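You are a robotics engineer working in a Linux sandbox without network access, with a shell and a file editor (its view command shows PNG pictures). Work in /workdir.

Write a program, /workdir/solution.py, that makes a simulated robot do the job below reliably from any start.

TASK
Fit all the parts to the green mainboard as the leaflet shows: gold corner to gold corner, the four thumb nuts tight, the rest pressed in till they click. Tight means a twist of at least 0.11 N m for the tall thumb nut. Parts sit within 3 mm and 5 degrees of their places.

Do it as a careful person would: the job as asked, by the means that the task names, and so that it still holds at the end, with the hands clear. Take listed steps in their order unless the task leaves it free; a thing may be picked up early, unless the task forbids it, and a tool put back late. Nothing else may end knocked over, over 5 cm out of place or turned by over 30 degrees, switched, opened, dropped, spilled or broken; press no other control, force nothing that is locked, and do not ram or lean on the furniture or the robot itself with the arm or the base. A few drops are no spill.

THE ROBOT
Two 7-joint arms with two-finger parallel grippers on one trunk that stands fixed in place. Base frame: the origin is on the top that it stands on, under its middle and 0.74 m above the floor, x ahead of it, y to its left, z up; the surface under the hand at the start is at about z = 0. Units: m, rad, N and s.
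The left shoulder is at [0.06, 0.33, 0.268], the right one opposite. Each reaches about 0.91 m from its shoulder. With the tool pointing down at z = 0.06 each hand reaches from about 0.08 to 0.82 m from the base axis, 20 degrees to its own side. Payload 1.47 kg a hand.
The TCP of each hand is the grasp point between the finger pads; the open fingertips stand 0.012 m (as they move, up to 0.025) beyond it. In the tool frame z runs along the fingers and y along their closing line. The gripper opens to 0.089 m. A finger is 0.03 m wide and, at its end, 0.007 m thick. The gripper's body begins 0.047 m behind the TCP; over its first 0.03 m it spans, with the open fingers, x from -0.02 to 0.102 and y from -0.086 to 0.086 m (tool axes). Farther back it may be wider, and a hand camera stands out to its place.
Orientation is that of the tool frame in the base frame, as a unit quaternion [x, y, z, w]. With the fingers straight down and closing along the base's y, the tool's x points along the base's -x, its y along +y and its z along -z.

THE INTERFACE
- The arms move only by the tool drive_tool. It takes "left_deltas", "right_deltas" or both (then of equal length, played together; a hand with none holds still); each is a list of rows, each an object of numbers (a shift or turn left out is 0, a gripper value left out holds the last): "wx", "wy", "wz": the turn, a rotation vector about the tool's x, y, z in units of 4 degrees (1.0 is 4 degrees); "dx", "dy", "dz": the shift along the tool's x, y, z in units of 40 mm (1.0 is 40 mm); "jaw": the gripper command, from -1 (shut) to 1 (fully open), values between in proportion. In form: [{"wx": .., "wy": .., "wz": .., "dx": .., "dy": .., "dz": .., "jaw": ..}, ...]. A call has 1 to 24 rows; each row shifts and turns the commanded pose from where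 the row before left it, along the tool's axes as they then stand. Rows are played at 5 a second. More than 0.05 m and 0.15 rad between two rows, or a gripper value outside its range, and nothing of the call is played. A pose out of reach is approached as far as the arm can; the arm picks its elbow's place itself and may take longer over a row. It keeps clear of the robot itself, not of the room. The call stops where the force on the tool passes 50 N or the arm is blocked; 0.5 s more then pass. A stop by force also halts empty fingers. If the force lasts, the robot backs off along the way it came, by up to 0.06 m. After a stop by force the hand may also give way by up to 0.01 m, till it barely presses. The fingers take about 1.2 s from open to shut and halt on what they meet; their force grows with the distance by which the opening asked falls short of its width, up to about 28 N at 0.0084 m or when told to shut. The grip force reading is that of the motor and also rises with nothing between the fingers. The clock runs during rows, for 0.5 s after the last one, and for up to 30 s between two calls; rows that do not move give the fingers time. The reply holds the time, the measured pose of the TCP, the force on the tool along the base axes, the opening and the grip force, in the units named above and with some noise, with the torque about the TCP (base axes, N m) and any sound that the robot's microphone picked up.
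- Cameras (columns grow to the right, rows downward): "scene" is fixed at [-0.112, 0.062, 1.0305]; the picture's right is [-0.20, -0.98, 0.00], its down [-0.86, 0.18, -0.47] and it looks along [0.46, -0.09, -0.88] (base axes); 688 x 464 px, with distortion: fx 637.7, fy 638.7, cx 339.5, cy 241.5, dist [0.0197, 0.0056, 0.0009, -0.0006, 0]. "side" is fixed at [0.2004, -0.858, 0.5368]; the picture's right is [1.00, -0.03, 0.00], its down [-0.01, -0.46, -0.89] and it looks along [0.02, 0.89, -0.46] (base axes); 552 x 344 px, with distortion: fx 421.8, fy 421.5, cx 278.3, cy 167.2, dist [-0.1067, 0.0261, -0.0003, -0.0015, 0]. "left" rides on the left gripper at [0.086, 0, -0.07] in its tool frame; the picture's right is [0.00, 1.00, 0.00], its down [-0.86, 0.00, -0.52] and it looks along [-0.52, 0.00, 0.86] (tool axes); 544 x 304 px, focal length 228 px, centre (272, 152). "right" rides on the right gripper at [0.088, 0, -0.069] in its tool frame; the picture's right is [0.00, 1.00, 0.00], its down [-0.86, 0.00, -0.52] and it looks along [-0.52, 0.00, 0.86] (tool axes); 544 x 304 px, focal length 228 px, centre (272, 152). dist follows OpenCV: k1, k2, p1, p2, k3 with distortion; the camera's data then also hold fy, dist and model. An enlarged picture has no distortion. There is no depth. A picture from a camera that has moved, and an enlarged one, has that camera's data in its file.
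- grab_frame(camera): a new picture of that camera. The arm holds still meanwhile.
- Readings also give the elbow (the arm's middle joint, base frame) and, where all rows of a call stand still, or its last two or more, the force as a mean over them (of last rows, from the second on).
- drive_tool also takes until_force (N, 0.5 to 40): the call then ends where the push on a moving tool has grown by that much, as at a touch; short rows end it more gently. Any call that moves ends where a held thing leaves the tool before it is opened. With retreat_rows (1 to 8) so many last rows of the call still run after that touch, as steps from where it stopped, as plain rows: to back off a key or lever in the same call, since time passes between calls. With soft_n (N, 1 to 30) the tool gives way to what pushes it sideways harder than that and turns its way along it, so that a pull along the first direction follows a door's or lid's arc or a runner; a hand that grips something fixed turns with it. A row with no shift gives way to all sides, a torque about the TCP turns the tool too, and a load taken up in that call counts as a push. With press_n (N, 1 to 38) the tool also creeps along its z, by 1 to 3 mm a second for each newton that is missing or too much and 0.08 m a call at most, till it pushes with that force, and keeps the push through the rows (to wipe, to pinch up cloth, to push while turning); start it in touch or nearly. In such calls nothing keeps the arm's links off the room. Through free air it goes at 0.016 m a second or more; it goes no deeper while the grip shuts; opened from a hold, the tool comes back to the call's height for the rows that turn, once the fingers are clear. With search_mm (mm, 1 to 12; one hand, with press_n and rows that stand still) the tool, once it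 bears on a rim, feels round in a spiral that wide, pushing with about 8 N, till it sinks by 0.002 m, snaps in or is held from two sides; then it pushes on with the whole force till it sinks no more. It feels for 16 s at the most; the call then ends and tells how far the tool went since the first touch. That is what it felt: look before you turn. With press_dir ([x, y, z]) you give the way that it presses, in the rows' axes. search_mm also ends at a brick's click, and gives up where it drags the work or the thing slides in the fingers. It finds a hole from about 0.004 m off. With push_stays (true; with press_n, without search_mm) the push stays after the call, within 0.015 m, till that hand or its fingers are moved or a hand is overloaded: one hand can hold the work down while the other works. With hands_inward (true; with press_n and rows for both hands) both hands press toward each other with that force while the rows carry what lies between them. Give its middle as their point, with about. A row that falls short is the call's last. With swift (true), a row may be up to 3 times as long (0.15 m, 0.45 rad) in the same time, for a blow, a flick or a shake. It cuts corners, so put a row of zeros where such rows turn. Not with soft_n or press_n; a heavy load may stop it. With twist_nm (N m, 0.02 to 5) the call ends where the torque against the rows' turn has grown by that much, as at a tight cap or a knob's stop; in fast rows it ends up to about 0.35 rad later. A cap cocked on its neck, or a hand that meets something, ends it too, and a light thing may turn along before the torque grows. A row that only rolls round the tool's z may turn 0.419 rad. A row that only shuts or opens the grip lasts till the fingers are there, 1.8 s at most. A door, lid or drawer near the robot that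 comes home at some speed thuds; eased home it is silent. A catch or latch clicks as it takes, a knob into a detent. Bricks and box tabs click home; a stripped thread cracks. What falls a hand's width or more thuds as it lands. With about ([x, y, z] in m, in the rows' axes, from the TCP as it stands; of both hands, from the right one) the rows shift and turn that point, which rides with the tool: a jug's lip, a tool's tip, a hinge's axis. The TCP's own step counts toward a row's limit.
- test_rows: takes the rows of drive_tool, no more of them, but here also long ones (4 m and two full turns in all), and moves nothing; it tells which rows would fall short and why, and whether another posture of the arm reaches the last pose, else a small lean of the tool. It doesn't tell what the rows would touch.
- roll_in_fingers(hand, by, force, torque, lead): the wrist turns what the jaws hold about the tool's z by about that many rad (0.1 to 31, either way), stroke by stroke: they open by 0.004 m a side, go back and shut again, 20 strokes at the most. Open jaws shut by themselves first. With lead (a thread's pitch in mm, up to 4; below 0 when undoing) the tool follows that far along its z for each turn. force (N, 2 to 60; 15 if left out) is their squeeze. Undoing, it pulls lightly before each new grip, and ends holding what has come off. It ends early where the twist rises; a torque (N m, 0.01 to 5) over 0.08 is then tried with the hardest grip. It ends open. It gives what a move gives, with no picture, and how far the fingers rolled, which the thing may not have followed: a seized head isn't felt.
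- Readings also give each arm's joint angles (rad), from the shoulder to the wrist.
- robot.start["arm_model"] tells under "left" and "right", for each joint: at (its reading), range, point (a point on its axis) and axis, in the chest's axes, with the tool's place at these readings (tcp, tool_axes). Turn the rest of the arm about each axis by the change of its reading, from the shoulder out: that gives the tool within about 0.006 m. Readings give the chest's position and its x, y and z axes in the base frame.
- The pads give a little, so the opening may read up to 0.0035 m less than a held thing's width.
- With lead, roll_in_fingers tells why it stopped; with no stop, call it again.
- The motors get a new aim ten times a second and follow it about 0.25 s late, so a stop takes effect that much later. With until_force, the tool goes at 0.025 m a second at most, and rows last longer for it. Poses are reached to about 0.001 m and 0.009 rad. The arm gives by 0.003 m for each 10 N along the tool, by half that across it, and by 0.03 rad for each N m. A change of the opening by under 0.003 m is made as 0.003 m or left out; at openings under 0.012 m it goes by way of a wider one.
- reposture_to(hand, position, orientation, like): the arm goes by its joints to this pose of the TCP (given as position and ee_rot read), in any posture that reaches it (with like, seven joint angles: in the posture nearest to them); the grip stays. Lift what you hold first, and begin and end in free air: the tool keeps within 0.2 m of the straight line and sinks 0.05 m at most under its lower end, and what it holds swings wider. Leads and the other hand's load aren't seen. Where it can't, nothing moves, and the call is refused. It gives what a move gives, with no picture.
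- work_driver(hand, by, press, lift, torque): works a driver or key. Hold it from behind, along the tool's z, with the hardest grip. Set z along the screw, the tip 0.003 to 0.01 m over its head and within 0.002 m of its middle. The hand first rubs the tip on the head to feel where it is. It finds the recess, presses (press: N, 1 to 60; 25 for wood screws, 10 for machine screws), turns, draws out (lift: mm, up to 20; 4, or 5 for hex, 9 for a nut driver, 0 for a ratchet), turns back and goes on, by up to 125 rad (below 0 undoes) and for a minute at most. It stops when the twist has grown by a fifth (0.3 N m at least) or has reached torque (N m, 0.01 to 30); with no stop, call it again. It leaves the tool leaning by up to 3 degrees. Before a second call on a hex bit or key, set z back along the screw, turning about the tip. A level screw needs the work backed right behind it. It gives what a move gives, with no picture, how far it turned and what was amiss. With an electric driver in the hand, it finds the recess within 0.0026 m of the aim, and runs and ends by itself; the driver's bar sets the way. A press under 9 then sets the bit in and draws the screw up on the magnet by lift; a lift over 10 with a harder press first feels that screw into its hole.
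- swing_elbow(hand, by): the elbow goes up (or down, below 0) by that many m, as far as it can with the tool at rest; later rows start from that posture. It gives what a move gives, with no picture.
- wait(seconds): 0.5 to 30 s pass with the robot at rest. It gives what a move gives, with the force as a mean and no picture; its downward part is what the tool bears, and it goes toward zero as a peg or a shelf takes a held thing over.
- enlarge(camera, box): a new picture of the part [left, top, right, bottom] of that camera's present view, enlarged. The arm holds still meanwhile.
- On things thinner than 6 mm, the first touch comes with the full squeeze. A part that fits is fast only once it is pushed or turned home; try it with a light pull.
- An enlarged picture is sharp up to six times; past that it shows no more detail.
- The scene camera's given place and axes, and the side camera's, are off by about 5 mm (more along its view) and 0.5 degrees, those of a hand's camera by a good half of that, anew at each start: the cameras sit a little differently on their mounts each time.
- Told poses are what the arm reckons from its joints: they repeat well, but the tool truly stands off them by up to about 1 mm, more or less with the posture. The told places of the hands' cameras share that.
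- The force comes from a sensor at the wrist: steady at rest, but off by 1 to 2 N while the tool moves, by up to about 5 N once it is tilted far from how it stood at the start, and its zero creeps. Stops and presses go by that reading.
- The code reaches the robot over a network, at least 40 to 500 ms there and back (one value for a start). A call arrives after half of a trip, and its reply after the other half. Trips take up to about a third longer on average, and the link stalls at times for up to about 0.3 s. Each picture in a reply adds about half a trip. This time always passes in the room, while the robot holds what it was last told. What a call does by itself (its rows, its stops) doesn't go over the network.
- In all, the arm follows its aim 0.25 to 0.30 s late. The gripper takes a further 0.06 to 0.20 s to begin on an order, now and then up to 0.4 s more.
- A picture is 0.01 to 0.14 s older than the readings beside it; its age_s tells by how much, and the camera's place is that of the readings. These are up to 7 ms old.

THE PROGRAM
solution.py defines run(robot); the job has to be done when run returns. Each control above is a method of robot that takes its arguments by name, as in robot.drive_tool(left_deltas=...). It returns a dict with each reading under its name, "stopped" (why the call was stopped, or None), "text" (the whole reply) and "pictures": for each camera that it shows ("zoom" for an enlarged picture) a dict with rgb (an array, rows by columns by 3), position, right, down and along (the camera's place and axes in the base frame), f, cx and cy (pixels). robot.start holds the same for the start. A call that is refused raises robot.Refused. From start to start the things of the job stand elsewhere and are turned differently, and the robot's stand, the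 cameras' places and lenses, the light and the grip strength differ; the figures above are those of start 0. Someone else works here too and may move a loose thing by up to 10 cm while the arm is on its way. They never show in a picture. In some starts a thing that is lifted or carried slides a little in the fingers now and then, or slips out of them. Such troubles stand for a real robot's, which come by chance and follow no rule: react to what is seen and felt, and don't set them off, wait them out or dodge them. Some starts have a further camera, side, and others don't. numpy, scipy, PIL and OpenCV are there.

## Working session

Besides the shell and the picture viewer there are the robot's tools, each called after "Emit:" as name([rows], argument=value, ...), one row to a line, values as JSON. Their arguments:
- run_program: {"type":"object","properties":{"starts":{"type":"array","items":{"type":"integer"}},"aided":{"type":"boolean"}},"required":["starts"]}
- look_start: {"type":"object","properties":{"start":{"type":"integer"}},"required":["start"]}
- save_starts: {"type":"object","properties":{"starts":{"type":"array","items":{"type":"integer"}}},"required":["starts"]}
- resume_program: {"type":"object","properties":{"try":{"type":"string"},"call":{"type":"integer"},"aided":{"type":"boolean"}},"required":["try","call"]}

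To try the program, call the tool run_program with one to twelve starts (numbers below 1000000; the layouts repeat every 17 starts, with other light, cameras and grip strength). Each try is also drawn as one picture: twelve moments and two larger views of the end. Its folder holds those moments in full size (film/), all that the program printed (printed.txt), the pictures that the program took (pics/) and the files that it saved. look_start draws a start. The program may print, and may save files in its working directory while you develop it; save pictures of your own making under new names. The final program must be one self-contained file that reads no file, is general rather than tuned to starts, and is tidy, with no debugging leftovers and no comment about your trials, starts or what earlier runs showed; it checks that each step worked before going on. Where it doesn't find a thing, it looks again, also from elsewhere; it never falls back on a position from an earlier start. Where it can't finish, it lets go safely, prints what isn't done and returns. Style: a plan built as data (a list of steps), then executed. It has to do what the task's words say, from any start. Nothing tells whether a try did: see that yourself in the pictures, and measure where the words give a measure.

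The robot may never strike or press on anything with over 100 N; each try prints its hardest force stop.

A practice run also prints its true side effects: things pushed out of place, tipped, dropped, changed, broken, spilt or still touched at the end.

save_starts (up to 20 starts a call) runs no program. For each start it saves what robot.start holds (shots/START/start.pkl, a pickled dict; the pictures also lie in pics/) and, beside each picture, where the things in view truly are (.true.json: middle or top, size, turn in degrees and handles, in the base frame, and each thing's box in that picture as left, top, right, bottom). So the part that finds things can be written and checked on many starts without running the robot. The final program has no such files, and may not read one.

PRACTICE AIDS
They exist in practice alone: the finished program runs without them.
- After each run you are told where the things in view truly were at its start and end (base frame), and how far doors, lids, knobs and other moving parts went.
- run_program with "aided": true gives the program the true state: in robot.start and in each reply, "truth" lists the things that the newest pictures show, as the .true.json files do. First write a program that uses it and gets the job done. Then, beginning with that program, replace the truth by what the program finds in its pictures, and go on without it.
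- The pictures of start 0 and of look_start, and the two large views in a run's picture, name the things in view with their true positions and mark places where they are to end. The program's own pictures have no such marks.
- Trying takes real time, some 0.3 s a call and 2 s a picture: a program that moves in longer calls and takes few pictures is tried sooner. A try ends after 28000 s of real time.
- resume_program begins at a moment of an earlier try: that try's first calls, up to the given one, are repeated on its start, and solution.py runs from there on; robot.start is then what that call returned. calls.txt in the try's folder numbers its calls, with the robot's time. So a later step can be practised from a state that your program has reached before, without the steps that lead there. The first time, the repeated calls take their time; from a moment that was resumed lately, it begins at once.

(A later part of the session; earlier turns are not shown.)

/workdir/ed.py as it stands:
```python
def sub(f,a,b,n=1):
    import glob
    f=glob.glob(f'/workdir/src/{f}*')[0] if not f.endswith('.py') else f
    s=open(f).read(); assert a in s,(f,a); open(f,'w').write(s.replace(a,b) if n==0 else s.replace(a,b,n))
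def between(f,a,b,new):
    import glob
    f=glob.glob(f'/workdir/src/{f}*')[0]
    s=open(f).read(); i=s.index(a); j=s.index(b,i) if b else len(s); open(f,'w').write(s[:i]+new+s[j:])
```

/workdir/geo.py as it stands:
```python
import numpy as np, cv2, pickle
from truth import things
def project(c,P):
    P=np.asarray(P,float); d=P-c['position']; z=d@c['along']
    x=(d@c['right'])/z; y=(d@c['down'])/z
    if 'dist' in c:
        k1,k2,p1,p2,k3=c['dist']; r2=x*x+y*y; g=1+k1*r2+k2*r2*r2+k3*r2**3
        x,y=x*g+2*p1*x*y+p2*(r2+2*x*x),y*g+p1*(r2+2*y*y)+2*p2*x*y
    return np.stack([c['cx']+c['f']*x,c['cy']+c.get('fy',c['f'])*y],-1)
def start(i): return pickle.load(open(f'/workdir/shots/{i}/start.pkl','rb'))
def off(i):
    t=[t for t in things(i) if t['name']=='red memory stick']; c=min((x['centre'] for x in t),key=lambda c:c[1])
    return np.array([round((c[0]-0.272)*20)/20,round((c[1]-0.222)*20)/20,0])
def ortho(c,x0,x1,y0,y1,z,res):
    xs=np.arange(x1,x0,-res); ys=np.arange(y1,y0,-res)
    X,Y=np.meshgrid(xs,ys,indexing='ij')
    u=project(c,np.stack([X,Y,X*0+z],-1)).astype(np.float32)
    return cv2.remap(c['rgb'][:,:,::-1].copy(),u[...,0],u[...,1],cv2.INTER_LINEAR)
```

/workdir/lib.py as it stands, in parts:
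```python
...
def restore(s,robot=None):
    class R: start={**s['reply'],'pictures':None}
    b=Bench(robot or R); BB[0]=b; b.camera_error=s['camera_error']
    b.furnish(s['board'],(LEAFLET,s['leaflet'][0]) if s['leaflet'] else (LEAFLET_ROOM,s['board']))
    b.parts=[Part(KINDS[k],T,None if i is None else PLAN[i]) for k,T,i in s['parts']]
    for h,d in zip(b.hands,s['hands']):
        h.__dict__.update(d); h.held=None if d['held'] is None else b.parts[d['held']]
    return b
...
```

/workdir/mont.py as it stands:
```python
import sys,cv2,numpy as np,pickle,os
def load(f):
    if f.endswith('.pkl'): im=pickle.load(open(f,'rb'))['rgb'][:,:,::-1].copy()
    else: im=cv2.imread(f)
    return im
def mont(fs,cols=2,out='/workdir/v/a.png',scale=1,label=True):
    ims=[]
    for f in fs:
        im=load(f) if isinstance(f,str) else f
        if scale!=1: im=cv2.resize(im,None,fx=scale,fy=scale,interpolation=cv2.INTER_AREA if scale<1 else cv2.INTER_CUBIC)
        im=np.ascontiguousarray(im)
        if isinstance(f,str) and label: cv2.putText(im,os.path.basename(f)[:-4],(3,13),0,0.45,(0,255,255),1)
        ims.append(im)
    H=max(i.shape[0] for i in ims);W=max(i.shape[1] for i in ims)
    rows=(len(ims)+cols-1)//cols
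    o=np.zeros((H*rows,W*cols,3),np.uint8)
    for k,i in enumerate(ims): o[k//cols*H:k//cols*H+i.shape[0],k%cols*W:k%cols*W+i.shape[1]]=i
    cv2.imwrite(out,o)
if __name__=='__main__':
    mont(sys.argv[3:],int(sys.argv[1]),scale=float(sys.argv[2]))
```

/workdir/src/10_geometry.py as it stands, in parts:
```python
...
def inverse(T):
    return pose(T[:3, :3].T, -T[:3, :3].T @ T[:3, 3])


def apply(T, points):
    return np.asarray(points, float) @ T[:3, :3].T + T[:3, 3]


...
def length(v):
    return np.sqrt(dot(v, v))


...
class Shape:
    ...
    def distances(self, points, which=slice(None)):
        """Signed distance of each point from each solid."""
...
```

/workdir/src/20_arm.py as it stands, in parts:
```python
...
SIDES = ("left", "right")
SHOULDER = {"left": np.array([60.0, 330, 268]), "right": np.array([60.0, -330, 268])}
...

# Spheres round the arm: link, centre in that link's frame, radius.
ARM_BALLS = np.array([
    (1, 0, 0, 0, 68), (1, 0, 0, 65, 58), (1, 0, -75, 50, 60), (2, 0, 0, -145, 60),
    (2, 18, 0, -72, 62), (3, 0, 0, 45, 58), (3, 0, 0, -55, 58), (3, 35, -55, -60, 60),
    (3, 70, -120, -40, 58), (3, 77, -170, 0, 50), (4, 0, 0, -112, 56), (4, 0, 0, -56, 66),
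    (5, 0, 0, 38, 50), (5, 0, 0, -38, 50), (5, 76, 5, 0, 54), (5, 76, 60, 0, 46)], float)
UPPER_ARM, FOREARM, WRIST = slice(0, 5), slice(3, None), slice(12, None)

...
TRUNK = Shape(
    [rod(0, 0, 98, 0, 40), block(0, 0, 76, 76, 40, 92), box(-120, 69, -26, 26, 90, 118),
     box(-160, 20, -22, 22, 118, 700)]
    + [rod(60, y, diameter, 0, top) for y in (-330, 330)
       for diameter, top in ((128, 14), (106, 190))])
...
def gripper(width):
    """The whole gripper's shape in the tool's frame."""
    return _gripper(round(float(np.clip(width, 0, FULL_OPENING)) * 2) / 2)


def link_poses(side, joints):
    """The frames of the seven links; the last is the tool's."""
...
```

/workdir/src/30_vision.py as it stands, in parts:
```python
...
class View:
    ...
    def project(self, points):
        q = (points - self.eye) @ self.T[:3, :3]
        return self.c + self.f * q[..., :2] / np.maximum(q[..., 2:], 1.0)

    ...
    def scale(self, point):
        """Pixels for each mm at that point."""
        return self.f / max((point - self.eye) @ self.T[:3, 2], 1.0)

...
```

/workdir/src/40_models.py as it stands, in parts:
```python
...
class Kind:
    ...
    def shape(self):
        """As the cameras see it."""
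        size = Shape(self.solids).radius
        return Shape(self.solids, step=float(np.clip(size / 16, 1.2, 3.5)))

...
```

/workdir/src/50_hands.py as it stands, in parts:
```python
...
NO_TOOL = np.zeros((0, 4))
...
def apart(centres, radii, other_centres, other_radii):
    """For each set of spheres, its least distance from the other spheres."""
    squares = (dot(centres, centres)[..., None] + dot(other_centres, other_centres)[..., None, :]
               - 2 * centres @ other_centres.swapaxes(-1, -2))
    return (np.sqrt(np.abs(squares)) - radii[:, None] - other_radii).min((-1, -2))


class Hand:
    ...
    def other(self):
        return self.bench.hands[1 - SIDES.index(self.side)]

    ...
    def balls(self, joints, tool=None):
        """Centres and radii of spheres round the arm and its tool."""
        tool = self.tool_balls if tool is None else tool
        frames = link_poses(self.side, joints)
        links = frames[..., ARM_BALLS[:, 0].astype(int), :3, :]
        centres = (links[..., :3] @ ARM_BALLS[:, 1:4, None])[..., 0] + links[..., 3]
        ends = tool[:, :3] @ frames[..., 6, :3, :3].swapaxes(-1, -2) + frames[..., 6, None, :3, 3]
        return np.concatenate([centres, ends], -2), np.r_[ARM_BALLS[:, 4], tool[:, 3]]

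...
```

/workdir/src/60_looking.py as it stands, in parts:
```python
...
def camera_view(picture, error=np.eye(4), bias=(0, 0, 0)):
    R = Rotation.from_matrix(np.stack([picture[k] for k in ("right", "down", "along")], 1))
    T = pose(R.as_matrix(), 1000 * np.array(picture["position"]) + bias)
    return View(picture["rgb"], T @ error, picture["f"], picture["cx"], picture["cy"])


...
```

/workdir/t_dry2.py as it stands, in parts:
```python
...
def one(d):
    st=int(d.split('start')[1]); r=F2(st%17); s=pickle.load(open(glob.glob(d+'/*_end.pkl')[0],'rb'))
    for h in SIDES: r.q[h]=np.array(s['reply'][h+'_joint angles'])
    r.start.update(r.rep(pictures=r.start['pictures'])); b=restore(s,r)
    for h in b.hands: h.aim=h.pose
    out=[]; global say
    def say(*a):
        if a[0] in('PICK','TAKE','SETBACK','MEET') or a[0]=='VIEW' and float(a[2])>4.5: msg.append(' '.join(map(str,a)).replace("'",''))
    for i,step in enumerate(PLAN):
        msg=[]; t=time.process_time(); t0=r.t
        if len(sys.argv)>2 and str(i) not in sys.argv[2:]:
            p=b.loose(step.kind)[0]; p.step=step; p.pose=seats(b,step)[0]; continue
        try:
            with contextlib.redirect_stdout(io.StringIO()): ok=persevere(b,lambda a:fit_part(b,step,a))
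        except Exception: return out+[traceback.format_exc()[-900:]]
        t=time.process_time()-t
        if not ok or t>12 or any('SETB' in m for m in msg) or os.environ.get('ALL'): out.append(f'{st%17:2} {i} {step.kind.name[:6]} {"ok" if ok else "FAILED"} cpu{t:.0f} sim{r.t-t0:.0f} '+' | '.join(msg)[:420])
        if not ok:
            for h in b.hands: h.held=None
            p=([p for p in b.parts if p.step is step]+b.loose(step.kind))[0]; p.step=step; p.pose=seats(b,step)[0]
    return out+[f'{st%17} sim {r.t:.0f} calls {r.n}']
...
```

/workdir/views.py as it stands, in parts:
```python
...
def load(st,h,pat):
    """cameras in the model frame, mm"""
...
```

Emit:
run_program(starts=[0,1,2,5,9,14], aided=true)

```text
start 0: the program ran to its end; ended at 335 s after 110 calls; force stops 0; side effects: none; picture: runs/018_start0/film.png
truly, at the start (base frame, m): copper heat sink middle [0.164, -0.264, 0.017], turned 95.0 degrees; new processor middle [0.24, 0.299, 0.024], turned -90.0 degrees; tall thumb nut middle [0.271, -0.314, 0.015], turned -42.0 degrees; tall thumb nut middle [0.203, -0.19, 0.02], turned 176.0 degrees; tall thumb nut middle [0.163, -0.057, 0.009], turned -141.0 degrees; tall thumb nut middle [0.251, -0.204, 0.02], turned 10.0 degrees; red memory stick middle [0.272, 0.172, 0.028], turned -90.0 degrees; red memory stick middle [0.272, 0.2, 0.028], turned -90.0 degrees; red memory stick middle [0.272, 0.228, 0.028], turned -90.0 degrees; red memory stick middle [0.272, 0.256, 0.028], turned -90.0 degrees; graphics card middle [0.373, 0.24, 0.047], turned -90.0 degrees; network card middle [0.448, 0.299, 0.02], turned 5.0 degrees; narrow heat sink middle [0.333, -0.175, 0.016], turned -13.0 degrees; blue heat sink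 middle [0.345, -0.264, 0.02], turned -90.0 degrees; boot module middle [0.405, -0.164, 0.031], turned -90.0 degrees; security module middle [0.438, -0.245, 0.015], turned 121.0 degrees
truly, at the end (base frame, m): copper heat sink middle [0.164, -0.264, 0.017], turned 95.0 degrees; new processor middle [0.24, 0.299, 0.024], turned -90.0 degrees; tall thumb nut middle [0.271, -0.314, 0.015], turned -42.0 degrees; tall thumb nut middle [0.203, -0.19, 0.02], turned 176.0 degrees; tall thumb nut middle [0.163, -0.057, 0.009], turned -141.0 degrees; tall thumb nut middle [0.251, -0.204, 0.02], turned 10.0 degrees; red memory stick middle [0.272, 0.172, 0.028], turned -90.0 degrees; red memory stick middle [0.272, 0.2, 0.028], turned -90.0 degrees; red memory stick middle [0.272, 0.228, 0.028], turned -90.0 degrees; red memory stick middle [0.272, 0.256, 0.028], turned -90.0 degrees; graphics card middle [0.373, 0.24, 0.047], turned -90.0 degrees; network card middle [0.448, 0.299, 0.02], turned 5.0 degrees; narrow heat sink middle [0.333, -0.175, 0.016], turned -13.0 degrees; blue heat sink middle [0.345, -0.264, 0.02], turned -90.0 degrees; boot module middle [0.405, -0.164, 0.031], turned -90.0 degrees; security module middle [0.438, -0.245, 0.015], turned 121.0 degrees
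107 1

start 1: the program ran to its end; ended at 333 s after 114 calls; force stops 0; side effects: none; picture: runs/018_start1/film.png
truly, at the start (base frame, m): copper heat sink middle [0.265, -0.088, 0.027], turned -90.0 degrees; new processor middle [0.24, 0.399, 0.024], turned -90.0 degrees; tall thumb nut middle [0.167, -0.025, 0.009], turned -179.0 degrees; tall thumb nut middle [0.147, -0.152, 0.01], turned -8.0 degrees; tall thumb nut middle [0.153, -0.199, 0.009], turned 102.0 degrees; tall thumb nut middle [0.181, -0.095, 0.009], turned 68.0 degrees; red memory stick middle [0.272, 0.272, 0.028], turned -90.0 degrees; red memory stick middle [0.272, 0.3, 0.028], turned -90.0 degrees; red memory stick middle [0.272, 0.328, 0.028], turned -90.0 degrees; red memory stick middle [0.272, 0.356, 0.028], turned -90.0 degrees; graphics card middle [0.373, 0.34, 0.047], turned -90.0 degrees; network card middle [0.435, 0.412, 0.02], turned 112.0 degrees; narrow heat sink middle [0.34, -0.069, 0.016], turned -77.0 degrees; blue heat sink middle [0.345, -0.164, 0.02], turned -90.0 degrees; boot module middle [0.405, -0.064, 0.031], turned -90.0 degrees; security module middle [0.44, -0.07, 0.015], turned -14.0 degrees
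truly, at the end (base frame, m): copper heat sink middle [0.265, -0.088, 0.027], turned -90.0 degrees; new processor middle [0.24, 0.399, 0.024], turned -90.0 degrees; tall thumb nut middle [0.167, -0.025, 0.009], turned -179.0 degrees; tall thumb nut middle [0.147, -0.152, 0.01], turned -8.0 degrees; tall thumb nut middle [0.153, -0.199, 0.009], turned 102.0 degrees; tall thumb nut middle [0.181, -0.095, 0.009], turned 68.0 degrees; red memory stick middle [0.272, 0.272, 0.028], turned -90.0 degrees; red memory stick middle [0.272, 0.3, 0.028], turned -90.0 degrees; red memory stick middle [0.272, 0.328, 0.028], turned -90.0 degrees; red memory stick middle [0.272, 0.356, 0.028], turned -90.0 degrees; graphics card middle [0.373, 0.34, 0.047], turned -90.0 degrees; network card middle [0.435, 0.412, 0.02], turned 112.0 degrees; narrow heat sink middle [0.34, -0.069, 0.016], turned -77.0 degrees; blue heat sink middle [0.345, -0.164, 0.02], turned -90.0 degrees; boot module middle [0.405, -0.064, 0.031], turned -90.0 degrees; security module middle [0.44, -0.07, 0.015], turned -14.0 degrees
111 6

start 2: the program ran to its end; ended at 331 s after 130 calls; force stops 0; side effects: none; picture: runs/018_start2/film.png
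truly, at the start (base frame, m): copper heat sink middle [0.215, -0.138, 0.027], turned -90.0 degrees; new processor middle [0.19, 0.349, 0.024], turned -90.0 degrees; tall thumb nut middle [0.097, -0.117, 0.009], turned -67.0 degrees; tall thumb nut middle [0.258, -0.253, 0.02], turned 160.0 degrees; tall thumb nut middle [0.215, -0.245, 0.02], turned 165.0 degrees; tall thumb nut middle [0.112, -0.155, 0.009], turned 63.0 degrees; red memory stick middle [0.222, 0.222, 0.028], turned -90.0 degrees; red memory stick middle [0.222, 0.25, 0.028], turned -90.0 degrees; red memory stick middle [0.222, 0.278, 0.028], turned -90.0 degrees; red memory stick middle [0.222, 0.306, 0.028], turned -90.0 degrees; graphics card middle [0.323, 0.29, 0.047], turned -90.0 degrees; network card middle [0.398, 0.349, 0.02], turned -64.0 degrees; narrow heat sink middle [0.295, -0.134, 0.021], turned -90.0 degrees; blue heat sink middle [0.405, -0.216, 0.017], turned -30.0 degrees; boot module middle [0.355, -0.114, 0.031], turned -90.0 degrees; security module middle [0.326, -0.194, 0.015], turned -80.0 degrees
truly, at the end (base frame, m): copper heat sink middle [0.215, -0.138, 0.027], turned -90.0 degrees; new processor middle [0.19, 0.349, 0.024], turned -90.0 degrees; tall thumb nut middle [0.097, -0.117, 0.009], turned -67.0 degrees; tall thumb nut middle [0.258, -0.253, 0.02], turned 160.0 degrees; tall thumb nut middle [0.215, -0.245, 0.02], turned 165.0 degrees; tall thumb nut middle [0.112, -0.155, 0.009], turned 63.0 degrees; red memory stick middle [0.222, 0.222, 0.028], turned -90.0 degrees; red memory stick middle [0.222, 0.25, 0.028], turned -90.0 degrees; red memory stick middle [0.222, 0.278, 0.028], turned -90.0 degrees; red memory stick middle [0.222, 0.306, 0.028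], turned -90.0 degrees; graphics card middle [0.323, 0.29, 0.047], turned -90.0 degrees; network card middle [0.398, 0.349, 0.02], turned -64.0 degrees; narrow heat sink middle [0.295, -0.134, 0.021], turned -90.0 degrees; blue heat sink middle [0.405, -0.216, 0.017], turned -30.0 degrees; boot module middle [0.355, -0.114, 0.031], turned -90.0 degrees; security module middle [0.326, -0.194, 0.015], turned -80.0 degrees
127 0

start 5: the program ran to its end; ended at 336 s after 135 calls; force stops 0; side effects: none; picture: runs/018_start5/film.png
truly, at the start (base frame, m): copper heat sink middle [0.215, -0.138, 0.027], turned -90.0 degrees; new processor middle [0.19, 0.349, 0.024], turned -90.0 degrees; tall thumb nut middle [0.135, -0.128, 0.013], turned 148.0 degrees; tall thumb nut middle [0.117, -0.242, 0.009], turned -2.0 degrees; tall thumb nut middle [0.195, -0.229, 0.02], turned -147.0 degrees; tall thumb nut middle [0.125, -0.194, 0.009], turned 49.0 degrees; red memory stick middle [0.222, 0.222, 0.028], turned -90.0 degrees; red memory stick middle [0.222, 0.25, 0.028], turned -90.0 degrees; red memory stick middle [0.222, 0.278, 0.028], turned -90.0 degrees; red memory stick middle [0.222, 0.306, 0.028], turned -90.0 degrees; graphics card middle [0.323, 0.29, 0.047], turned -90.0 degrees; network card middle [0.371, 0.286, 0.042], turned -90.0 degrees; narrow heat sink middle [0.3, -0.216, 0.016], turned 63.0 degrees; blue heat sink middle [0.405, -0.2, 0.017], turned -50.0 degrees; boot module middle [0.355, -0.114, 0.031], turned -90.0 degrees; security module middle [0.326, -0.108, 0.015], turned -159.0 degrees
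truly, at the end (base frame, m): copper heat sink middle [0.215, -0.138, 0.027], turned -90.0 degrees; new processor middle [0.19, 0.349, 0.024], turned -90.0 degrees; tall thumb nut middle [0.135, -0.128, 0.013], turned 148.0 degrees; tall thumb nut middle [0.117, -0.242, 0.009], turned -2.0 degrees; tall thumb nut middle [0.195, -0.229, 0.02], turned -147.0 degrees; tall thumb nut middle [0.125, -0.194, 0.009], turned 49.0 degrees; red memory stick middle [0.222, 0.222, 0.028], turned -90.0 degrees; red memory stick middle [0.222, 0.25, 0.028], turned -90.0 degrees; red memory stick middle [0.222, 0.278, 0.028], turned -90.0 degrees; red memory stick middle [0.222, 0.306, 0.028], turned -90.0 degrees; graphics card middle [0.323, 0.29, 0.047], turned -90.0 degrees; network card middle [0.371, 0.286, 0.042], turned -90.0 degrees; narrow heat sink middle [0.3, -0.216, 0.016], turned 63.0 degrees; blue heat sink middle [0.405, -0.2, 0.017], turned -50.0 degrees; boot module middle [0.355, -0.114, 0.031], turned -90.0 degrees; security module middle [0.326, -0.108, 0.015], turned -159.0 degrees
132 3

start 9: the program ran to its end; ended at 331 s after 115 calls; force stops 0; side effects: none; picture: runs/018_start9/film.png
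truly, at the start (base frame, m): copper heat sink middle [0.215, -0.138, 0.027], turned -90.0 degrees; new processor middle [0.19, 0.349, 0.024], turned -90.0 degrees; tall thumb nut middle [0.229, -0.215, 0.02], turned -104.0 degrees; tall thumb nut middle [0.121, -0.185, 0.009], turned -54.0 degrees; tall thumb nut middle [0.138, -0.23, 0.02], turned -109.0 degrees; tall thumb nut middle [0.092, -0.141, 0.009], turned 8.0 degrees; red memory stick middle [0.222, 0.222, 0.028], turned -90.0 degrees; red memory stick middle [0.222, 0.25, 0.028], turned -90.0 degrees; red memory stick middle [0.222, 0.278, 0.028], turned -90.0 degrees; red memory stick middle [0.222, 0.306, 0.028], turned -90.0 degrees; graphics card middle [0.324, 0.29, 0.047], turned -90.0 degrees; network card middle [0.371, 0.286, 0.042], turned -90.0 degrees; narrow heat sink middle [0.409, -0.134, 0.012], turned -61.0 degrees; blue heat sink middle [0.295, -0.214, 0.02], turned -90.0 degrees; boot module middle [0.355, -0.114, 0.031], turned -90.0 degrees; security module middle [0.316, -0.114, 0.015], turned 29.0 degrees
truly, at the end (base frame, m): copper heat sink middle [0.215, -0.138, 0.027], turned -90.0 degrees; new processor middle [0.19, 0.349, 0.024], turned -90.0 degrees; tall thumb nut middle [0.229, -0.215, 0.02], turned -104.0 degrees; tall thumb nut middle [0.121, -0.185, 0.009], turned -54.0 degrees; tall thumb nut middle [0.138, -0.23, 0.02], turned -109.0 degrees; tall thumb nut middle [0.092, -0.141, 0.009], turned 8.0 degrees; red memory stick middle [0.222, 0.222, 0.028], turned -90.0 degrees; red memory stick middle [0.222, 0.25, 0.028], turned -90.0 degrees; red memory stick middle [0.222, 0.278, 0.028], turned -90.0 degrees; red memory stick middle [0.222, 0.306, 0.028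], turned -90.0 degrees; graphics card middle [0.324, 0.29, 0.047], turned -90.0 degrees; network card middle [0.371, 0.286, 0.042], turned -90.0 degrees; narrow heat sink middle [0.409, -0.134, 0.012], turned -61.0 degrees; blue heat sink middle [0.295, -0.214, 0.02], turned -90.0 degrees; boot module middle [0.355, -0.114, 0.031], turned -90.0 degrees; security module middle [0.316, -0.114, 0.015], turned 29.0 degrees
112 0

start 14: the program ran to its end; ended at 332 s after 111 calls; force stops 0; side effects: none; picture: runs/018_start14/film.png
truly, at the start (base frame, m): copper heat sink middle [0.265, -0.138, 0.027], turned -90.0 degrees; new processor middle [0.24, 0.349, 0.024], turned -90.0 degrees; tall thumb nut middle [0.166, -0.087, 0.009], turned -168.0 degrees; tall thumb nut middle [0.188, -0.18, 0.014], turned -144.0 degrees; tall thumb nut middle [0.175, -0.14, 0.01], turned -157.0 degrees; tall thumb nut middle [0.161, -0.271, 0.009], turned 123.0 degrees; red memory stick middle [0.272, 0.222, 0.028], turned -90.0 degrees; red memory stick middle [0.272, 0.25, 0.028], turned -90.0 degrees; red memory stick middle [0.272, 0.278, 0.028], turned -90.0 degrees; red memory stick middle [0.272, 0.306, 0.028], turned -90.0 degrees; graphics card middle [0.451, 0.377, 0.02], turned -51.0 degrees; network card middle [0.421, 0.286, 0.042], turned -90.0 degrees; narrow heat sink middle [0.351, -0.111, 0.016], turned 27.0 degrees; blue heat sink middle [0.365, -0.235, 0.02], turned 105.0 degrees; boot module middle [0.405, -0.114, 0.031], turned -90.0 degrees; security module middle [0.352, -0.162, 0.015], turned -107.0 degrees
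truly, at the end (base frame, m): copper heat sink middle [0.265, -0.138, 0.027], turned -90.0 degrees; new processor middle [0.24, 0.349, 0.024], turned -90.0 degrees; tall thumb nut middle [0.166, -0.087, 0.009], turned -168.0 degrees; tall thumb nut middle [0.188, -0.18, 0.014], turned -144.0 degrees; tall thumb nut middle [0.175, -0.14, 0.01], turned -157.0 degrees; tall thumb nut middle [0.161, -0.271, 0.009], turned 123.0 degrees; red memory stick middle [0.272, 0.222, 0.028], turned -90.0 degrees; red memory stick middle [0.272, 0.25, 0.028], turned -90.0 degrees; red memory stick middle [0.272, 0.278, 0.028], turned -90.0 degrees; red memory stick middle [0.272, 0.306, 0.028], turned -90.0 degrees; graphics card middle [0.451, 0.377, 0.02], turned -51.0 degrees; network card middle [0.421, 0.286, 0.042], turned -90.0 degrees; narrow heat sink middle [0.351, -0.111, 0.016], turned 27.0 degrees; blue heat sink middle [0.365, -0.235, 0.02], turned 105.0 degrees; boot module middle [0.405, -0.114, 0.031], turned -90.0 degrees; security module middle [0.352, -0.162, 0.015], turned -107.0 degrees
108 1
```

```bash
cd /workdir && cat > /tmp/a.py <<'EOF'
exec(open('lib.py').read())
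R=sum([pickle.load(open(f,'rb')) for f in sorted(glob.glob('runs/018*/rec.pk'))],[])
s=pickle.load(open('runs/017_start1/state_8.pk','rb'))[0]; b=restore(s)
def feat(r):
    h=b.hands[SIDES.index(r['side'])]; way=np.linspace(r['a'],r['b'],25); c,rad=h.balls(way,gripper(r['w']).balls)
    d=TRUNK.distances(c)-rad[:,None]   # way,ball,solid
    d=d[:,3:]
    post=d[...,:4].min(-1); col=d[...,4:].min(-1)
    i=np.unravel_index(post.argmin(),post.shape)
    self_=apart(c[:,WRIST],rad[WRIST],c[:,UPPER_ARM],rad[UPPER_ARM])
    oth=apart(c,rad,*h.other.balls(r['o']))
    p=link_poses(r['side'],way)[:,6,:3,3]
    return dict(post=post.min(),at=i[0],ball=i[1]+3,pc=c[i[0],i[1]+3],col=col.min(),self=self_.min(),oth=oth.min(),dev=length(p-np.linspace(p[0],p[-1],25)).max(),sink=min(p[0,2],p[-1,2])-p[:,2].min())
F=[feat(r) for r in R]
def show(r,f): print(r['ok'],r['side'][0],r['a'].round(1),r['b'].round(1),' '.join(f'{k}{np.round(v)}' for k,v in f.items()))
for r,f in zip(R,F):
    if not r['ok']: show(r,f)
print()
for k in ('post','col','self'):
    print(k,np.sort([f[k] for r,f in zip(R,F) if r['ok']])[:25].round())
e=np.array([np.abs(r['got']-r['b']).max() for r in R if r['ok']]); print(np.sort(e)[-10:])
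print({r['why'] for r in R if not r['ok']},{r['stop'] for r in R if r['ok']})
EOF
python /tmp/a.py | sed 's/  */ /g; s/\[ /[/g; s/ \]/]/g'
```

```text
False l [0.3 -0.6 0.6 2.8 -1.4 0.5 -0.] [0. -1. 1.4 3. -2.7 0.3 1.3] post65.0 at17 ball12 pc[94. 110. 304.] col30.0 self17.0 oth245.0 dev53.0 sink0.0
False r [0.3 0.3 0.8 2.3 -0.8 0.4 0.6] [-0.3 0.6 1.7 2.4 -0.7 0.4 1.4] post68.0 at24 ball12 pc[138. -25. 360.] col62.0 self158.0 oth44.0 dev42.0 sink7.0
False l [0.3 -0.3 0.6 2.7 0.1 0.4 2.6] [-0.3 -1.8 0.8 3. 0.8 1.9 0.] post100.0 at24 ball5 pc[-192. 176. 210.] col34.0 self28.0 oth276.0 dev69.0 sink0.0
False r [0.5 0.4 0.4 1.8 0.1 1.4 -1.4] [0.6 0.6 1. 1.6 -0.5 1.2 -2.7] post110.0 at24 ball7 pc[162. -115. 523.] col40.0 self282.0 oth16.0 dev20.0 sink2.0
False r [0.4 -0.4 -0. 2.8 1.1 1.5 1.7] [1.3 0.2 0.1 2.1 0.3 0.7 -0.5] post26.0 at24 ball8 pc[76. -84. 523.] col60.0 self89.0 oth11.0 dev79.0 sink9.0
False r [0.6 -0.2 0.3 2.4 0.5 1.3 -0.1] [0.8 0.1 0.6 2. -0. 1.1 -1.8] post37.0 at24 ball11 pc[123. 23. 492.] col87.0 self208.0 oth36.0 dev26.0 sink0.0
False r [0.5 0.2 0.1 2.2 0.9 1.2 2.3] [1.1 0.1 0.4 2. -0.1 1. 1.8] post21.0 at24 ball11 pc[104. 42. 464.] col61.0 self239.0 oth28.0 dev26.0 sink0.0
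False r [0.3 0.2 0.5 1.8 -0.7 2.2 -2.] [0.9 0.7 0.9 1.8 -0.9 2.2 -2.8] post8.0 at24 ball27 pc[79. 17. 146.] col54.0 self187.0 oth22.0 dev48.0 sink0.0
False r [0.6 0.6 1.1 1.8 -0.4 1.7 0.8] [0.7 0.9 1.3 1.9 -1.4 2. 1.7] post24.0 at24 ball11 pc[57. 104. 389.] col56.0 self260.0 oth27.0 dev26.0 sink8.0
False l [-0. -0.5 1.1 2.4 -0.1 0.9 -0.4] [-0. -1.8 0.7 3. 0.7 1.9 -0.2] post39.0 at4 ball11 pc[106. 81. 443.] col41.0 self18.0 oth159.0 dev94.0 sink0.0
False l [0.1 -0.3 0.9 2.6 -2.1 -0.1 0.9] [0.1 -0.7 0.8 2.8 -2.6 -1. 2.4] post42.0 at9 ball27 pc[109. 69. 144.] col57.0 self35.0 oth139.0 dev20.0 sink13.0

post [5. 8. 8. 8. 8. 9. 10. 11. 11. 12. 14. 14. 15. 15. 15. 16. 16. 16. 16. 17. 17. 18. 18. 18. 19.]
col [8. 8. 24. 30. 30. 30. 30. 33. 34. 34. 35. 35. 35. 36. 36. 36. 40. 41. 41. 42. 45. 47. 47. 47. 49.]
self [10. 11. 13. 13. 15. 16. 18. 19. 23. 23. 23. 24. 24. 24. 25. 25. 26. 27. 28. 29. 29. 29. 30. 31. 31.]
[0.21 0.24 0.27 0.28 0.33 0.38 0.43 0.43 0.54 0.83]
{'the robot refused reposture_to: it found no way there; nothing moved'} {None}
```

```bash
cd /workdir && cat >> /tmp/a.py <<'EOF'
print('oth',np.sort([f['oth'] for r,f in zip(R,F) if r['ok']])[:45].round())
print('dev>0.15:')
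for r,f in zip(R,F):
    if r['ok'] and np.abs(r['got']-r['b']).max()>0.17: print(np.abs(r['got']-r['b']).max().round(2),r['side'][0],r['b'].round(1),{k:round(f[k]) for k in('post','col','self','oth')})
def chain(side,q):
    T=link_poses(side,q); P=[SHOULDER[side]*[1,1,0]+0*T[...,0,:3,3],T[...,1,:3,3],T[...,3,:3,3],T[...,5,:3,3],T[...,6,:3,3]-T[...,6,:3,2]*150,T[...,6,:3,3]]
    u=np.linspace(0,1,12)[:,None]
    return [a[...,None,:]*(1-u)+b[...,None,:]*u for a,b in zip(P,P[1:])]
def seg(r,end='b'):
    way=np.linspace(r['a'],r[end],25)[1:]; A=chain(r['side'],way); B=chain(SIDES[1-SIDES.index(r['side'])],r['o'])
    D=np.array([[length(a[:,:,None]-b).min() for b in B] for a in A])
    S=np.array([[length(a[:,:,None]-b[:,None]).min() for b in A[:2]] for a in A[2:]])
    return D,S
G=[seg(r,'got' if r['ok'] else 'b') for r in R]
ok=np.array([r['ok'] for r in R]); D=np.array([g[0] for g in G]); S=np.array([g[1] for g in G])
print(D[ok].min(0).round()); print(S[ok].min(0).round())
for d,s in zip(D[~ok],S[~ok]): print(d.min().round(),np.unravel_index(d.argmin(),d.shape),(d-D[ok].min(0)).min().round(),'|',s.ravel().round(),(s-S[ok].min(0)).min().round())
print(np.sort(D[ok].min((1,2)))[:20].round())
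EOF
python /tmp/a.py | sed 's/  */ /g; s/\[ /[/g; s/ \]/]/g; s/np.int64//g' | tail -n +18
```

```text
oth [8. 8. 8. 9. 14. 14. 16. 16. 16. 17. 18. 18. 18. 19. 19. 20. 20. 20. 21. 23. 24. 24. 26. 26. 27. 28. 29. 29. 30. 30. 30. 30. 30. 30. 30. 30. 30. 31. 35. 36. 37. 38. 38. 38. 39.]
dev>0.15:
0.2 l [1.6 0. -0.6 2.2 -0.1 1.2 1.2] {'post': 158, 'col': 158, 'self': 184, 'oth': 235}
0.27 r [0.5 -0. 0.2 2.2 -0.9 0.5 -0.3] {'post': 147, 'col': 163, 'self': 211, 'oth': 234}
0.19 r [0.9 0. -0. 2.2 0. 0.8 2.8] {'post': 101, 'col': 129, 'self': 76, 'oth': 259}
0.43 r [1.4 0. -0.4 2.3 0.2 0.6 1.4] {'post': 77, 'col': 165, 'self': 247, 'oth': 180}
0.83 r [0.3 -1.2 -0. 2. 0.7 1.4 0.4] {'post': 149, 'col': 94, 'self': 173, 'oth': 316}
0.2 l [1.3 0. -0.3 2.3 0.2 1.3 -2.5] {'post': 88, 'col': 145, 'self': 124, 'oth': 196}
0.54 l [0.2 -0. 0.6 2.1 -0.2 0.3 -0.3] {'post': 182, 'col': 166, 'self': 205, 'oth': 238}
0.19 r [0.8 -0. 0.1 2.4 0. 0.8 1.7] {'post': 99, 'col': 165, 'self': 233, 'oth': 164}
0.28 r [0.9 -0. 0.3 2.3 0.6 1. -2.1] {'post': 49, 'col': 139, 'self': 221, 'oth': 128}
0.2 r [1.3 -0.1 0. 2.3 1. -0.3 -1.3] {'post': 37, 'col': 121, 'self': 222, 'oth': 69}
0.43 r [0.1 -0.9 -0.3 1.6 -0.4 1. -0.] {'post': 225, 'col': 120, 'self': 272, 'oth': 433}
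0.38 l [0.4 0. 0.9 2.2 -0. 1. -2.7] {'post': 82, 'col': 126, 'self': 223, 'oth': 51}
0.21 l [1.1 -0. -0. 2.3 -1.2 0.6 -0.6] {'post': 25, 'col': 144, 'self': 153, 'oth': 80}
0.33 l [0.5 0. 0.6 2.2 -0. 0.7 0.8] {'post': 124, 'col': 166, 'self': 197, 'oth': 114}
0.24 l [1.6 -0.1 -0.4 2.4 -0.3 1.2 -0.7] {'post': 50, 'col': 166, 'self': 182, 'oth': 143}
[[660. 483. 263. 197. 186.]
 [449. 399. 245. 197. 196.]
 [201. 197. 241. 228. 196.]
 [135. 135. 235. 227. 164.]
 [129. 135. 222. 172. 164.]]
[[150. 0.]
 [165. 165.]
 [136. 136.]]
442.0 ((3), (1)) 0.0 | [152. 0. 179. 179. 202. 216.] 0.0
173.0 ((4), (0)) 0.0 | [269. 0. 349. 317. 434. 425.] 0.0
467.0 ((3), (0)) 0.0 | [153. 0. 159. 159. 161. 161.] -5.0
176.0 ((4), (0)) 0.0 | [298. 0. 503. 351. 465. 437.] 0.0
152.0 ((4), (0)) 0.0 | [206. 0. 247. 243. 271. 271.] 0.0
199.0 ((4), (0)) 0.0 | [272. 0. 356. 321. 341. 352.] 0.0
173.0 ((4), (0)) 0.0 | [289. 0. 403. 341. 422. 418.] 0.0
172.0 ((2), (1)) -25.0 | [298. 0. 444. 348. 351. 299.] 0.0
160.0 ((3), (0)) -2.0 | [298. 0. 482. 351. 401. 389.] 0.0
361.0 ((3), (1)) 0.0 | [152. 0. 149. 149. 144. 144.] -16.0
342.0 ((4), (0)) 0.0 | [209. 0. 167. 167. 166. 166.] 0.0
[129. 135. 139. 139. 144. 147. 152. 152. 158. 159. 161. 164. 169. 171. 171. 172. 172. 173. 174. 176.]
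```

```bash
cd /workdir && cat > /tmp/a.py <<'EOF'
exec(open('lib.py').read())
R=sum([pickle.load(open(f,'rb')) for f in sorted(glob.glob('runs/018*/rec.pk'))],[])
s=pickle.load(open('runs/017_start1/state_8.pk','rb'))[0]; b=restore(s)
rows=[]
for r in R:
    h=b.hands[SIDES.index(r['side'])]; way=np.linspace(r['a'],r['got'] if r['ok'] else r['b'],21); c,rad=h.balls(way,gripper(r['w']).balls)
    oc,orad=h.other.balls(r['o'],gripper(88).balls)
    d=length(c[:,:,None]-oc)-rad[:,None]-orad
    i=np.unravel_index(d[4:].argmin(),d[4:].shape)
    if d[4:].min()<46: rows.append((d[4:].min(),r['ok'],r['side'][0],i[0]+4,i[1],i[2],c[i[0]+4,i[1]].round(),oc[i[2]].round(),apply(inverse(link_poses(h.side,way[i[0]+4])[6]),oc[i[2]]).round()))
for r in sorted(rows,key=lambda r:r[0]): print(round(r[0]),*r[1:])
EOF
python /tmp/a.py | sed 's/  */ /g; s/\[ /[/g; s/ \]/]/g; s/np.int64//g; s/\.//g'
```

```text
8 True r 20 45 0 [140 260 277] [60 330 268] [-115 -68 -173]
8 True l 20 26 1 [143 -218 222] [91 -273 268] [-4 -155 -103]
11 False r 20 40 0 [147 274 258] [60 330 268] [155 -81 -67]
14 True r 20 14 27 [302 284 430] [367 345 437] [69 -49 -271]
16 True l 10 27 1 [171 -232 309] [98 -277 268] [-6 146 12]
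16 True l 6 26 1 [118 -186 245] [98 -277 268] [-67 -142 -84]
16 False r 20 27 0 [133 262 231] [60 330 268] [-39 171 -94]
16 True l 20 40 1 [154 -231 201] [98 -277 268] [154 -65 -122]
18 True l 20 28 1 [109 -203 199] [84 -270 268] [-104 -73 -63]
19 True r 20 14 27 [360 252 435] [367 346 436] [93 -15 -244]
19 True l 16 26 1 [141 -189 279] [98 -277 268] [11 -175 -33]
19 True r 7 40 0 [131 243 265] [60 330 268] [199 32 -78]
19 True l 7 40 26 [408 -295 426] [367 -346 436] [113 62 -73]
21 True r 4 40 0 [116 235 295] [60 330 268] [180 -66 -54]
22 False r 18 14 0 [73 187 256] [60 330 268] [-66 -45 -362]
22 True r 10 14 0 [170 261 330] [60 330 268] [-93 -102 -285]
23 True l 20 45 1 [173 -201 289] [91 -273 268] [-90 -103 -189]
24 True l 20 26 1 [134 -229 185] [91 -273 268] [-15 -157 -124]
25 True l 15 14 2 [125 -151 337] [45 -265 329] [12 131 -288]
26 True l 4 40 1 [183 -249 206] [98 -277 268] [171 -13 -155]
26 True l 20 26 2 [80 -167 290] [55 -264 330] [-82 -138 -96]
27 False r 10 14 0 [41 198 333] [60 330 268] [118 -90 -247]
28 True r 20 40 0 [118 254 342] [60 330 268] [175 -19 4]
28 False r 20 26 0 [134 241 244] [60 330 268] [-96 -144 -81]
29 True l 8 40 1 [190 -237 220] [98 -277 268] [184 -16 -143]
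29 True l 20 40 1 [181 -283 282] [71 -266 268] [131 104 -68]
29 True l 10 40 1 [187 -223 245] [122 -311 268] [201 -22 -81]
30 True l 20 40 1 [153 -196 213] [98 -277 268] [144 -93 -116]
30 True l 20 38 1 [135 -177 250] [98 -277 268] [-127 68 -128]
30 True r 20 43 0 [113 251 206] [60 330 268] [151 -18 -199]
30 True l 20 27 1 [95 -169 244] [98 -277 268] [33 182 -81]
31 True r 4 43 0 [129 254 219] [60 330 268] [155 -34 -189]
32 True l 4 45 1 [152 -170 285] [91 -273 268] [-120 -85 -152]
33 True r 4 1 40 [67 -265 268] [181 -283 282] [-204 -90 109]
34 True l 16 40 26 [353 -276 472] [367 -346 436] [137 -25 -20]
35 True l 18 27 1 [213 -277 257] [98 -278 268] [-74 167 -67]
36 True l 20 26 1 [194 -213 257] [98 -277 268] [100 -129 -26]
36 False r 20 27 0 [132 227 276] [60 330 268] [62 189 -49]
37 True l 16 26 1 [148 -177 267] [72 -266 268] [26 -193 -57]
38 True r 20 38 0 [156 261 222] [60 330 268] [-142 75 -141]
38 True l 20 36 1 [123 -136 263] [84 -270 268] [56 153 -136]
39 True r 4 38 0 [150 244 239] [60 330 268] [-170 8 -130]
41 True r 20 14 27 [301 252 417] [368 346 437] [45 106 -262]
41 True l 20 27 1 [207 -253 265] [87 -271 268] [-36 192 -31]
42 True l 4 27 1 [208 -246 225] [98 -277 268] [-32 191 -93]
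43 True r 16 26 0 [74 207 220] [60 330 268] [102 -160 -32]
44 True l 20 36 1 [146 -142 244] [98 -277 268] [-7 169 -155]
44 False r 20 26 0 [88 199 272] [60 330 268] [34 -189 13]
44 True l 20 27 1 [154 -168 243] [91 -273 268] [-72 178 -82]
44 True r 12 40 0 [153 242 218] [60 330 268] [189 78 -139]
45 True r 20 47 0 [179 259 307] [60 330 268] [-158 56 -186]
45 True r 4 14 0 [112 200 360] [60 330 268] [137 -96 -239]
```

```bash
cd /workdir && cat > /tmp/a.py <<'EOF'
exec(open('lib.py').read())
s=pickle.load(open('runs/017_start1/state_8.pk','rb'))[0]; b=restore(s)
ims=[]
for st,cam in ((0,'scene'),(0,'side'),(4,'scene'),(14,'scene')):
    S=geo.start(st); v=camera_view(S['pictures'][cam]); im=v.rgb[:,:,::-1].copy(); im=cv2.resize(im,None,fx=1.3,fy=1.3)
    for h in b.hands:
        c,r=h.balls(np.array(S[h.side+'_joint angles']),NO_TOOL)
        for k,(p,rr) in enumerate(zip(c,r)):
            u=v.project(p)*1.3; cv2.circle(im,tuple(u.astype(int)),int(rr*v.scale(p)*1.3),(0,0,255) if k<5 else (0,160,0),1); cv2.putText(im,str(k),tuple(u.astype(int)),0,.4,(255,0,0))
    ims.append(cv2.copyMakeBorder(im,0,604-im.shape[0],0,895-im.shape[1],0))
cv2.imwrite('v/a.png',np.vstack([np.hstack(ims[:2]),np.hstack(ims[2:])]))
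EOF
python /tmp/a.py
```

```text
(no output)
```

View /workdir/v/a.png

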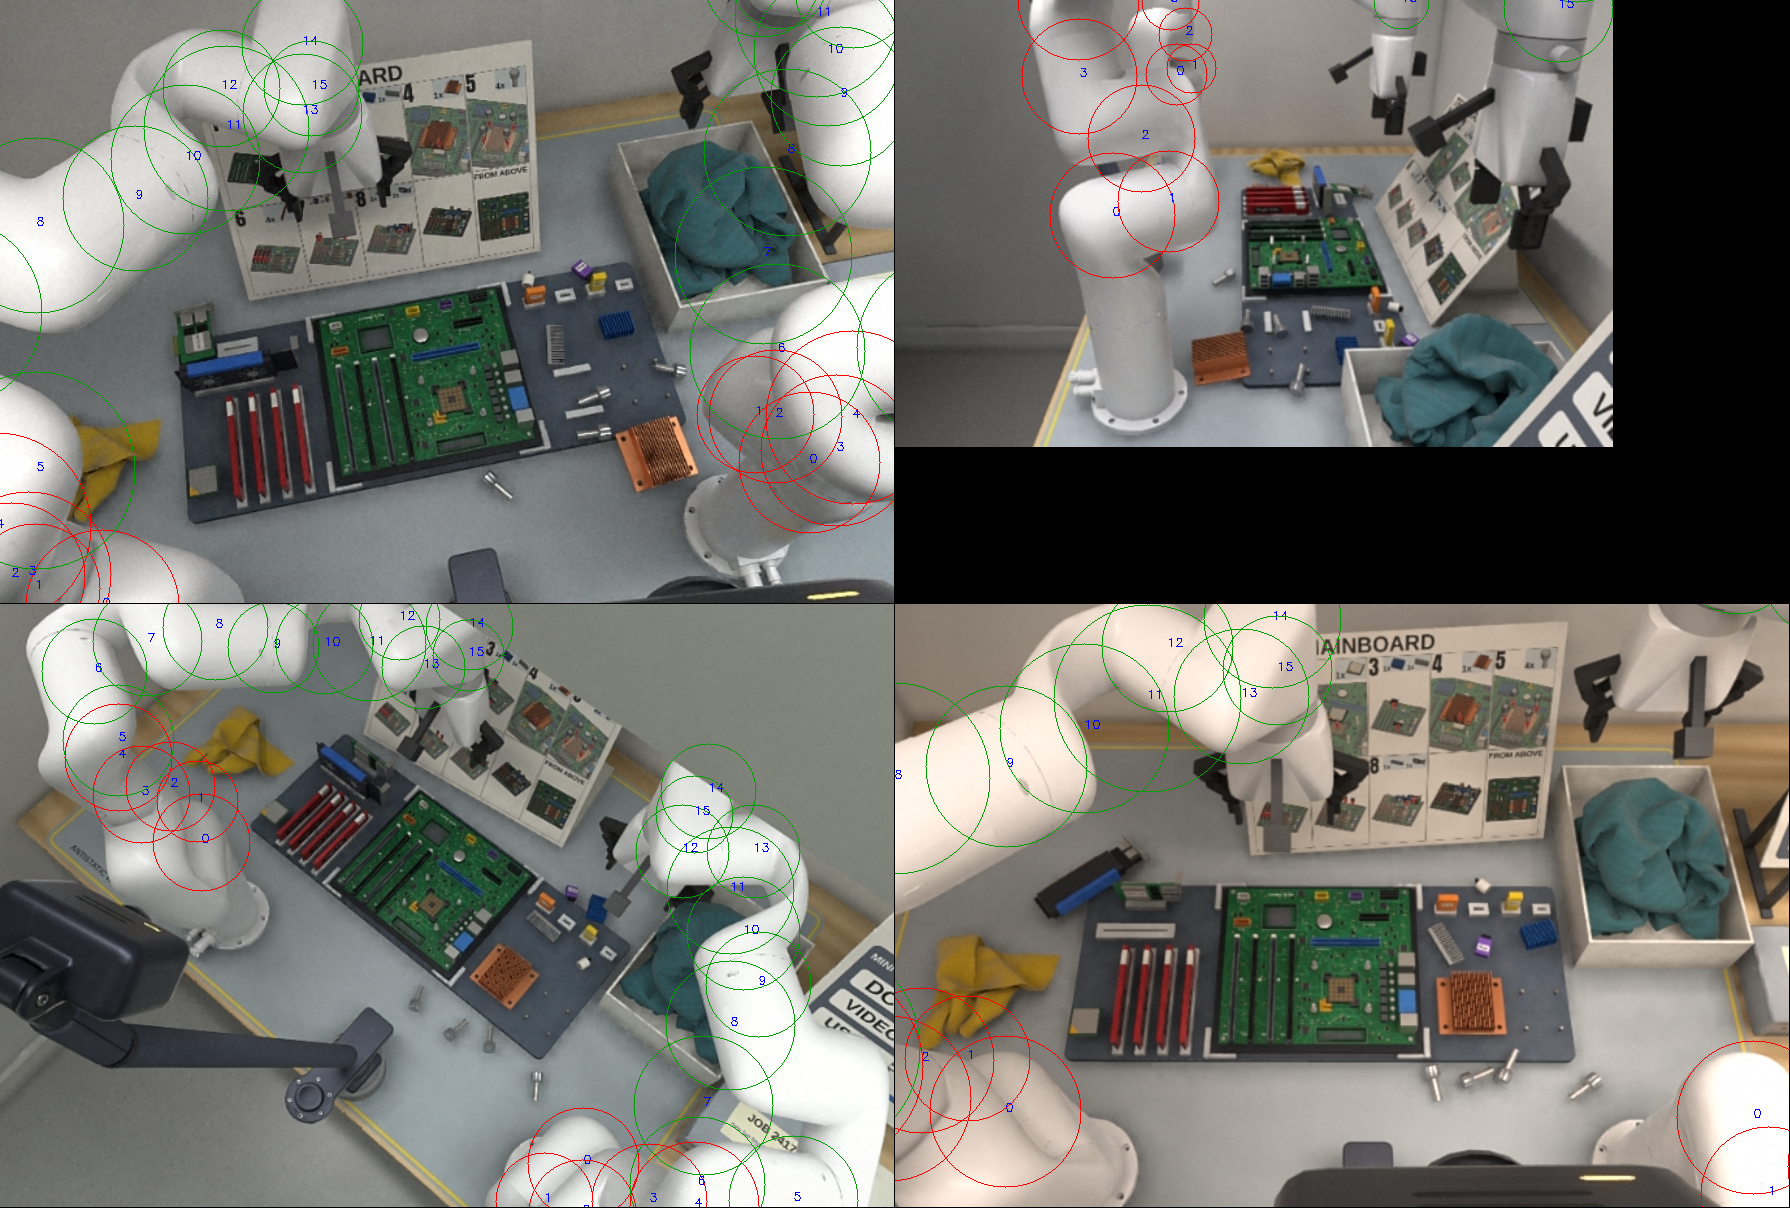

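```bash
cd /workdir && cat > /tmp/e.py <<'EOF'
from ed import *
sub('20','''# Spheres round the arm: link, centre in that link's frame, radius.
''','''# Spheres round the right arm: link, centre in that link's frame, radius. The left is its mirror image.
''')
sub('20','''UPPER_ARM, FOREARM''','''BALL_LINKS, BALL_RADII = ARM_BALLS[:, 0].astype(int), ARM_BALLS[:, 4]
BALL_CENTRES = {"right": ARM_BALLS[:, 1:4],
                "left": ARM_BALLS[:, 1:4] * np.where(BALL_LINKS[:, None] % 2, [1, 1, -1], 1)}
UPPER_ARM, FOREARM''')
sub('50','frames[..., ARM_BALLS[:, 0].astype(int), :3, :]','frames[..., BALL_LINKS, :3, :]')
sub('50','@ ARM_BALLS[:, 1:4, None])','@ BALL_CENTRES[self.side][..., None])')
sub('50','np.r_[ARM_BALLS[:, 4], tool','np.r_[BALL_RADII, tool')
EOF
PYTHONPATH=. python /tmp/e.py; sed -i "s/((0,'scene'),(0,'side'),(4,'scene'),(14,'scene'))/((0,'scene'),(7,'scene'),(4,'scene'),(14,'scene'))/; s/^cv2.imwrite.*/cv2.imwrite('v\/a.png',np.hstack([i[:,:420] for i in ims]))/" /tmp/a.py; python /tmp/a.py
```

```text
(no output)
```

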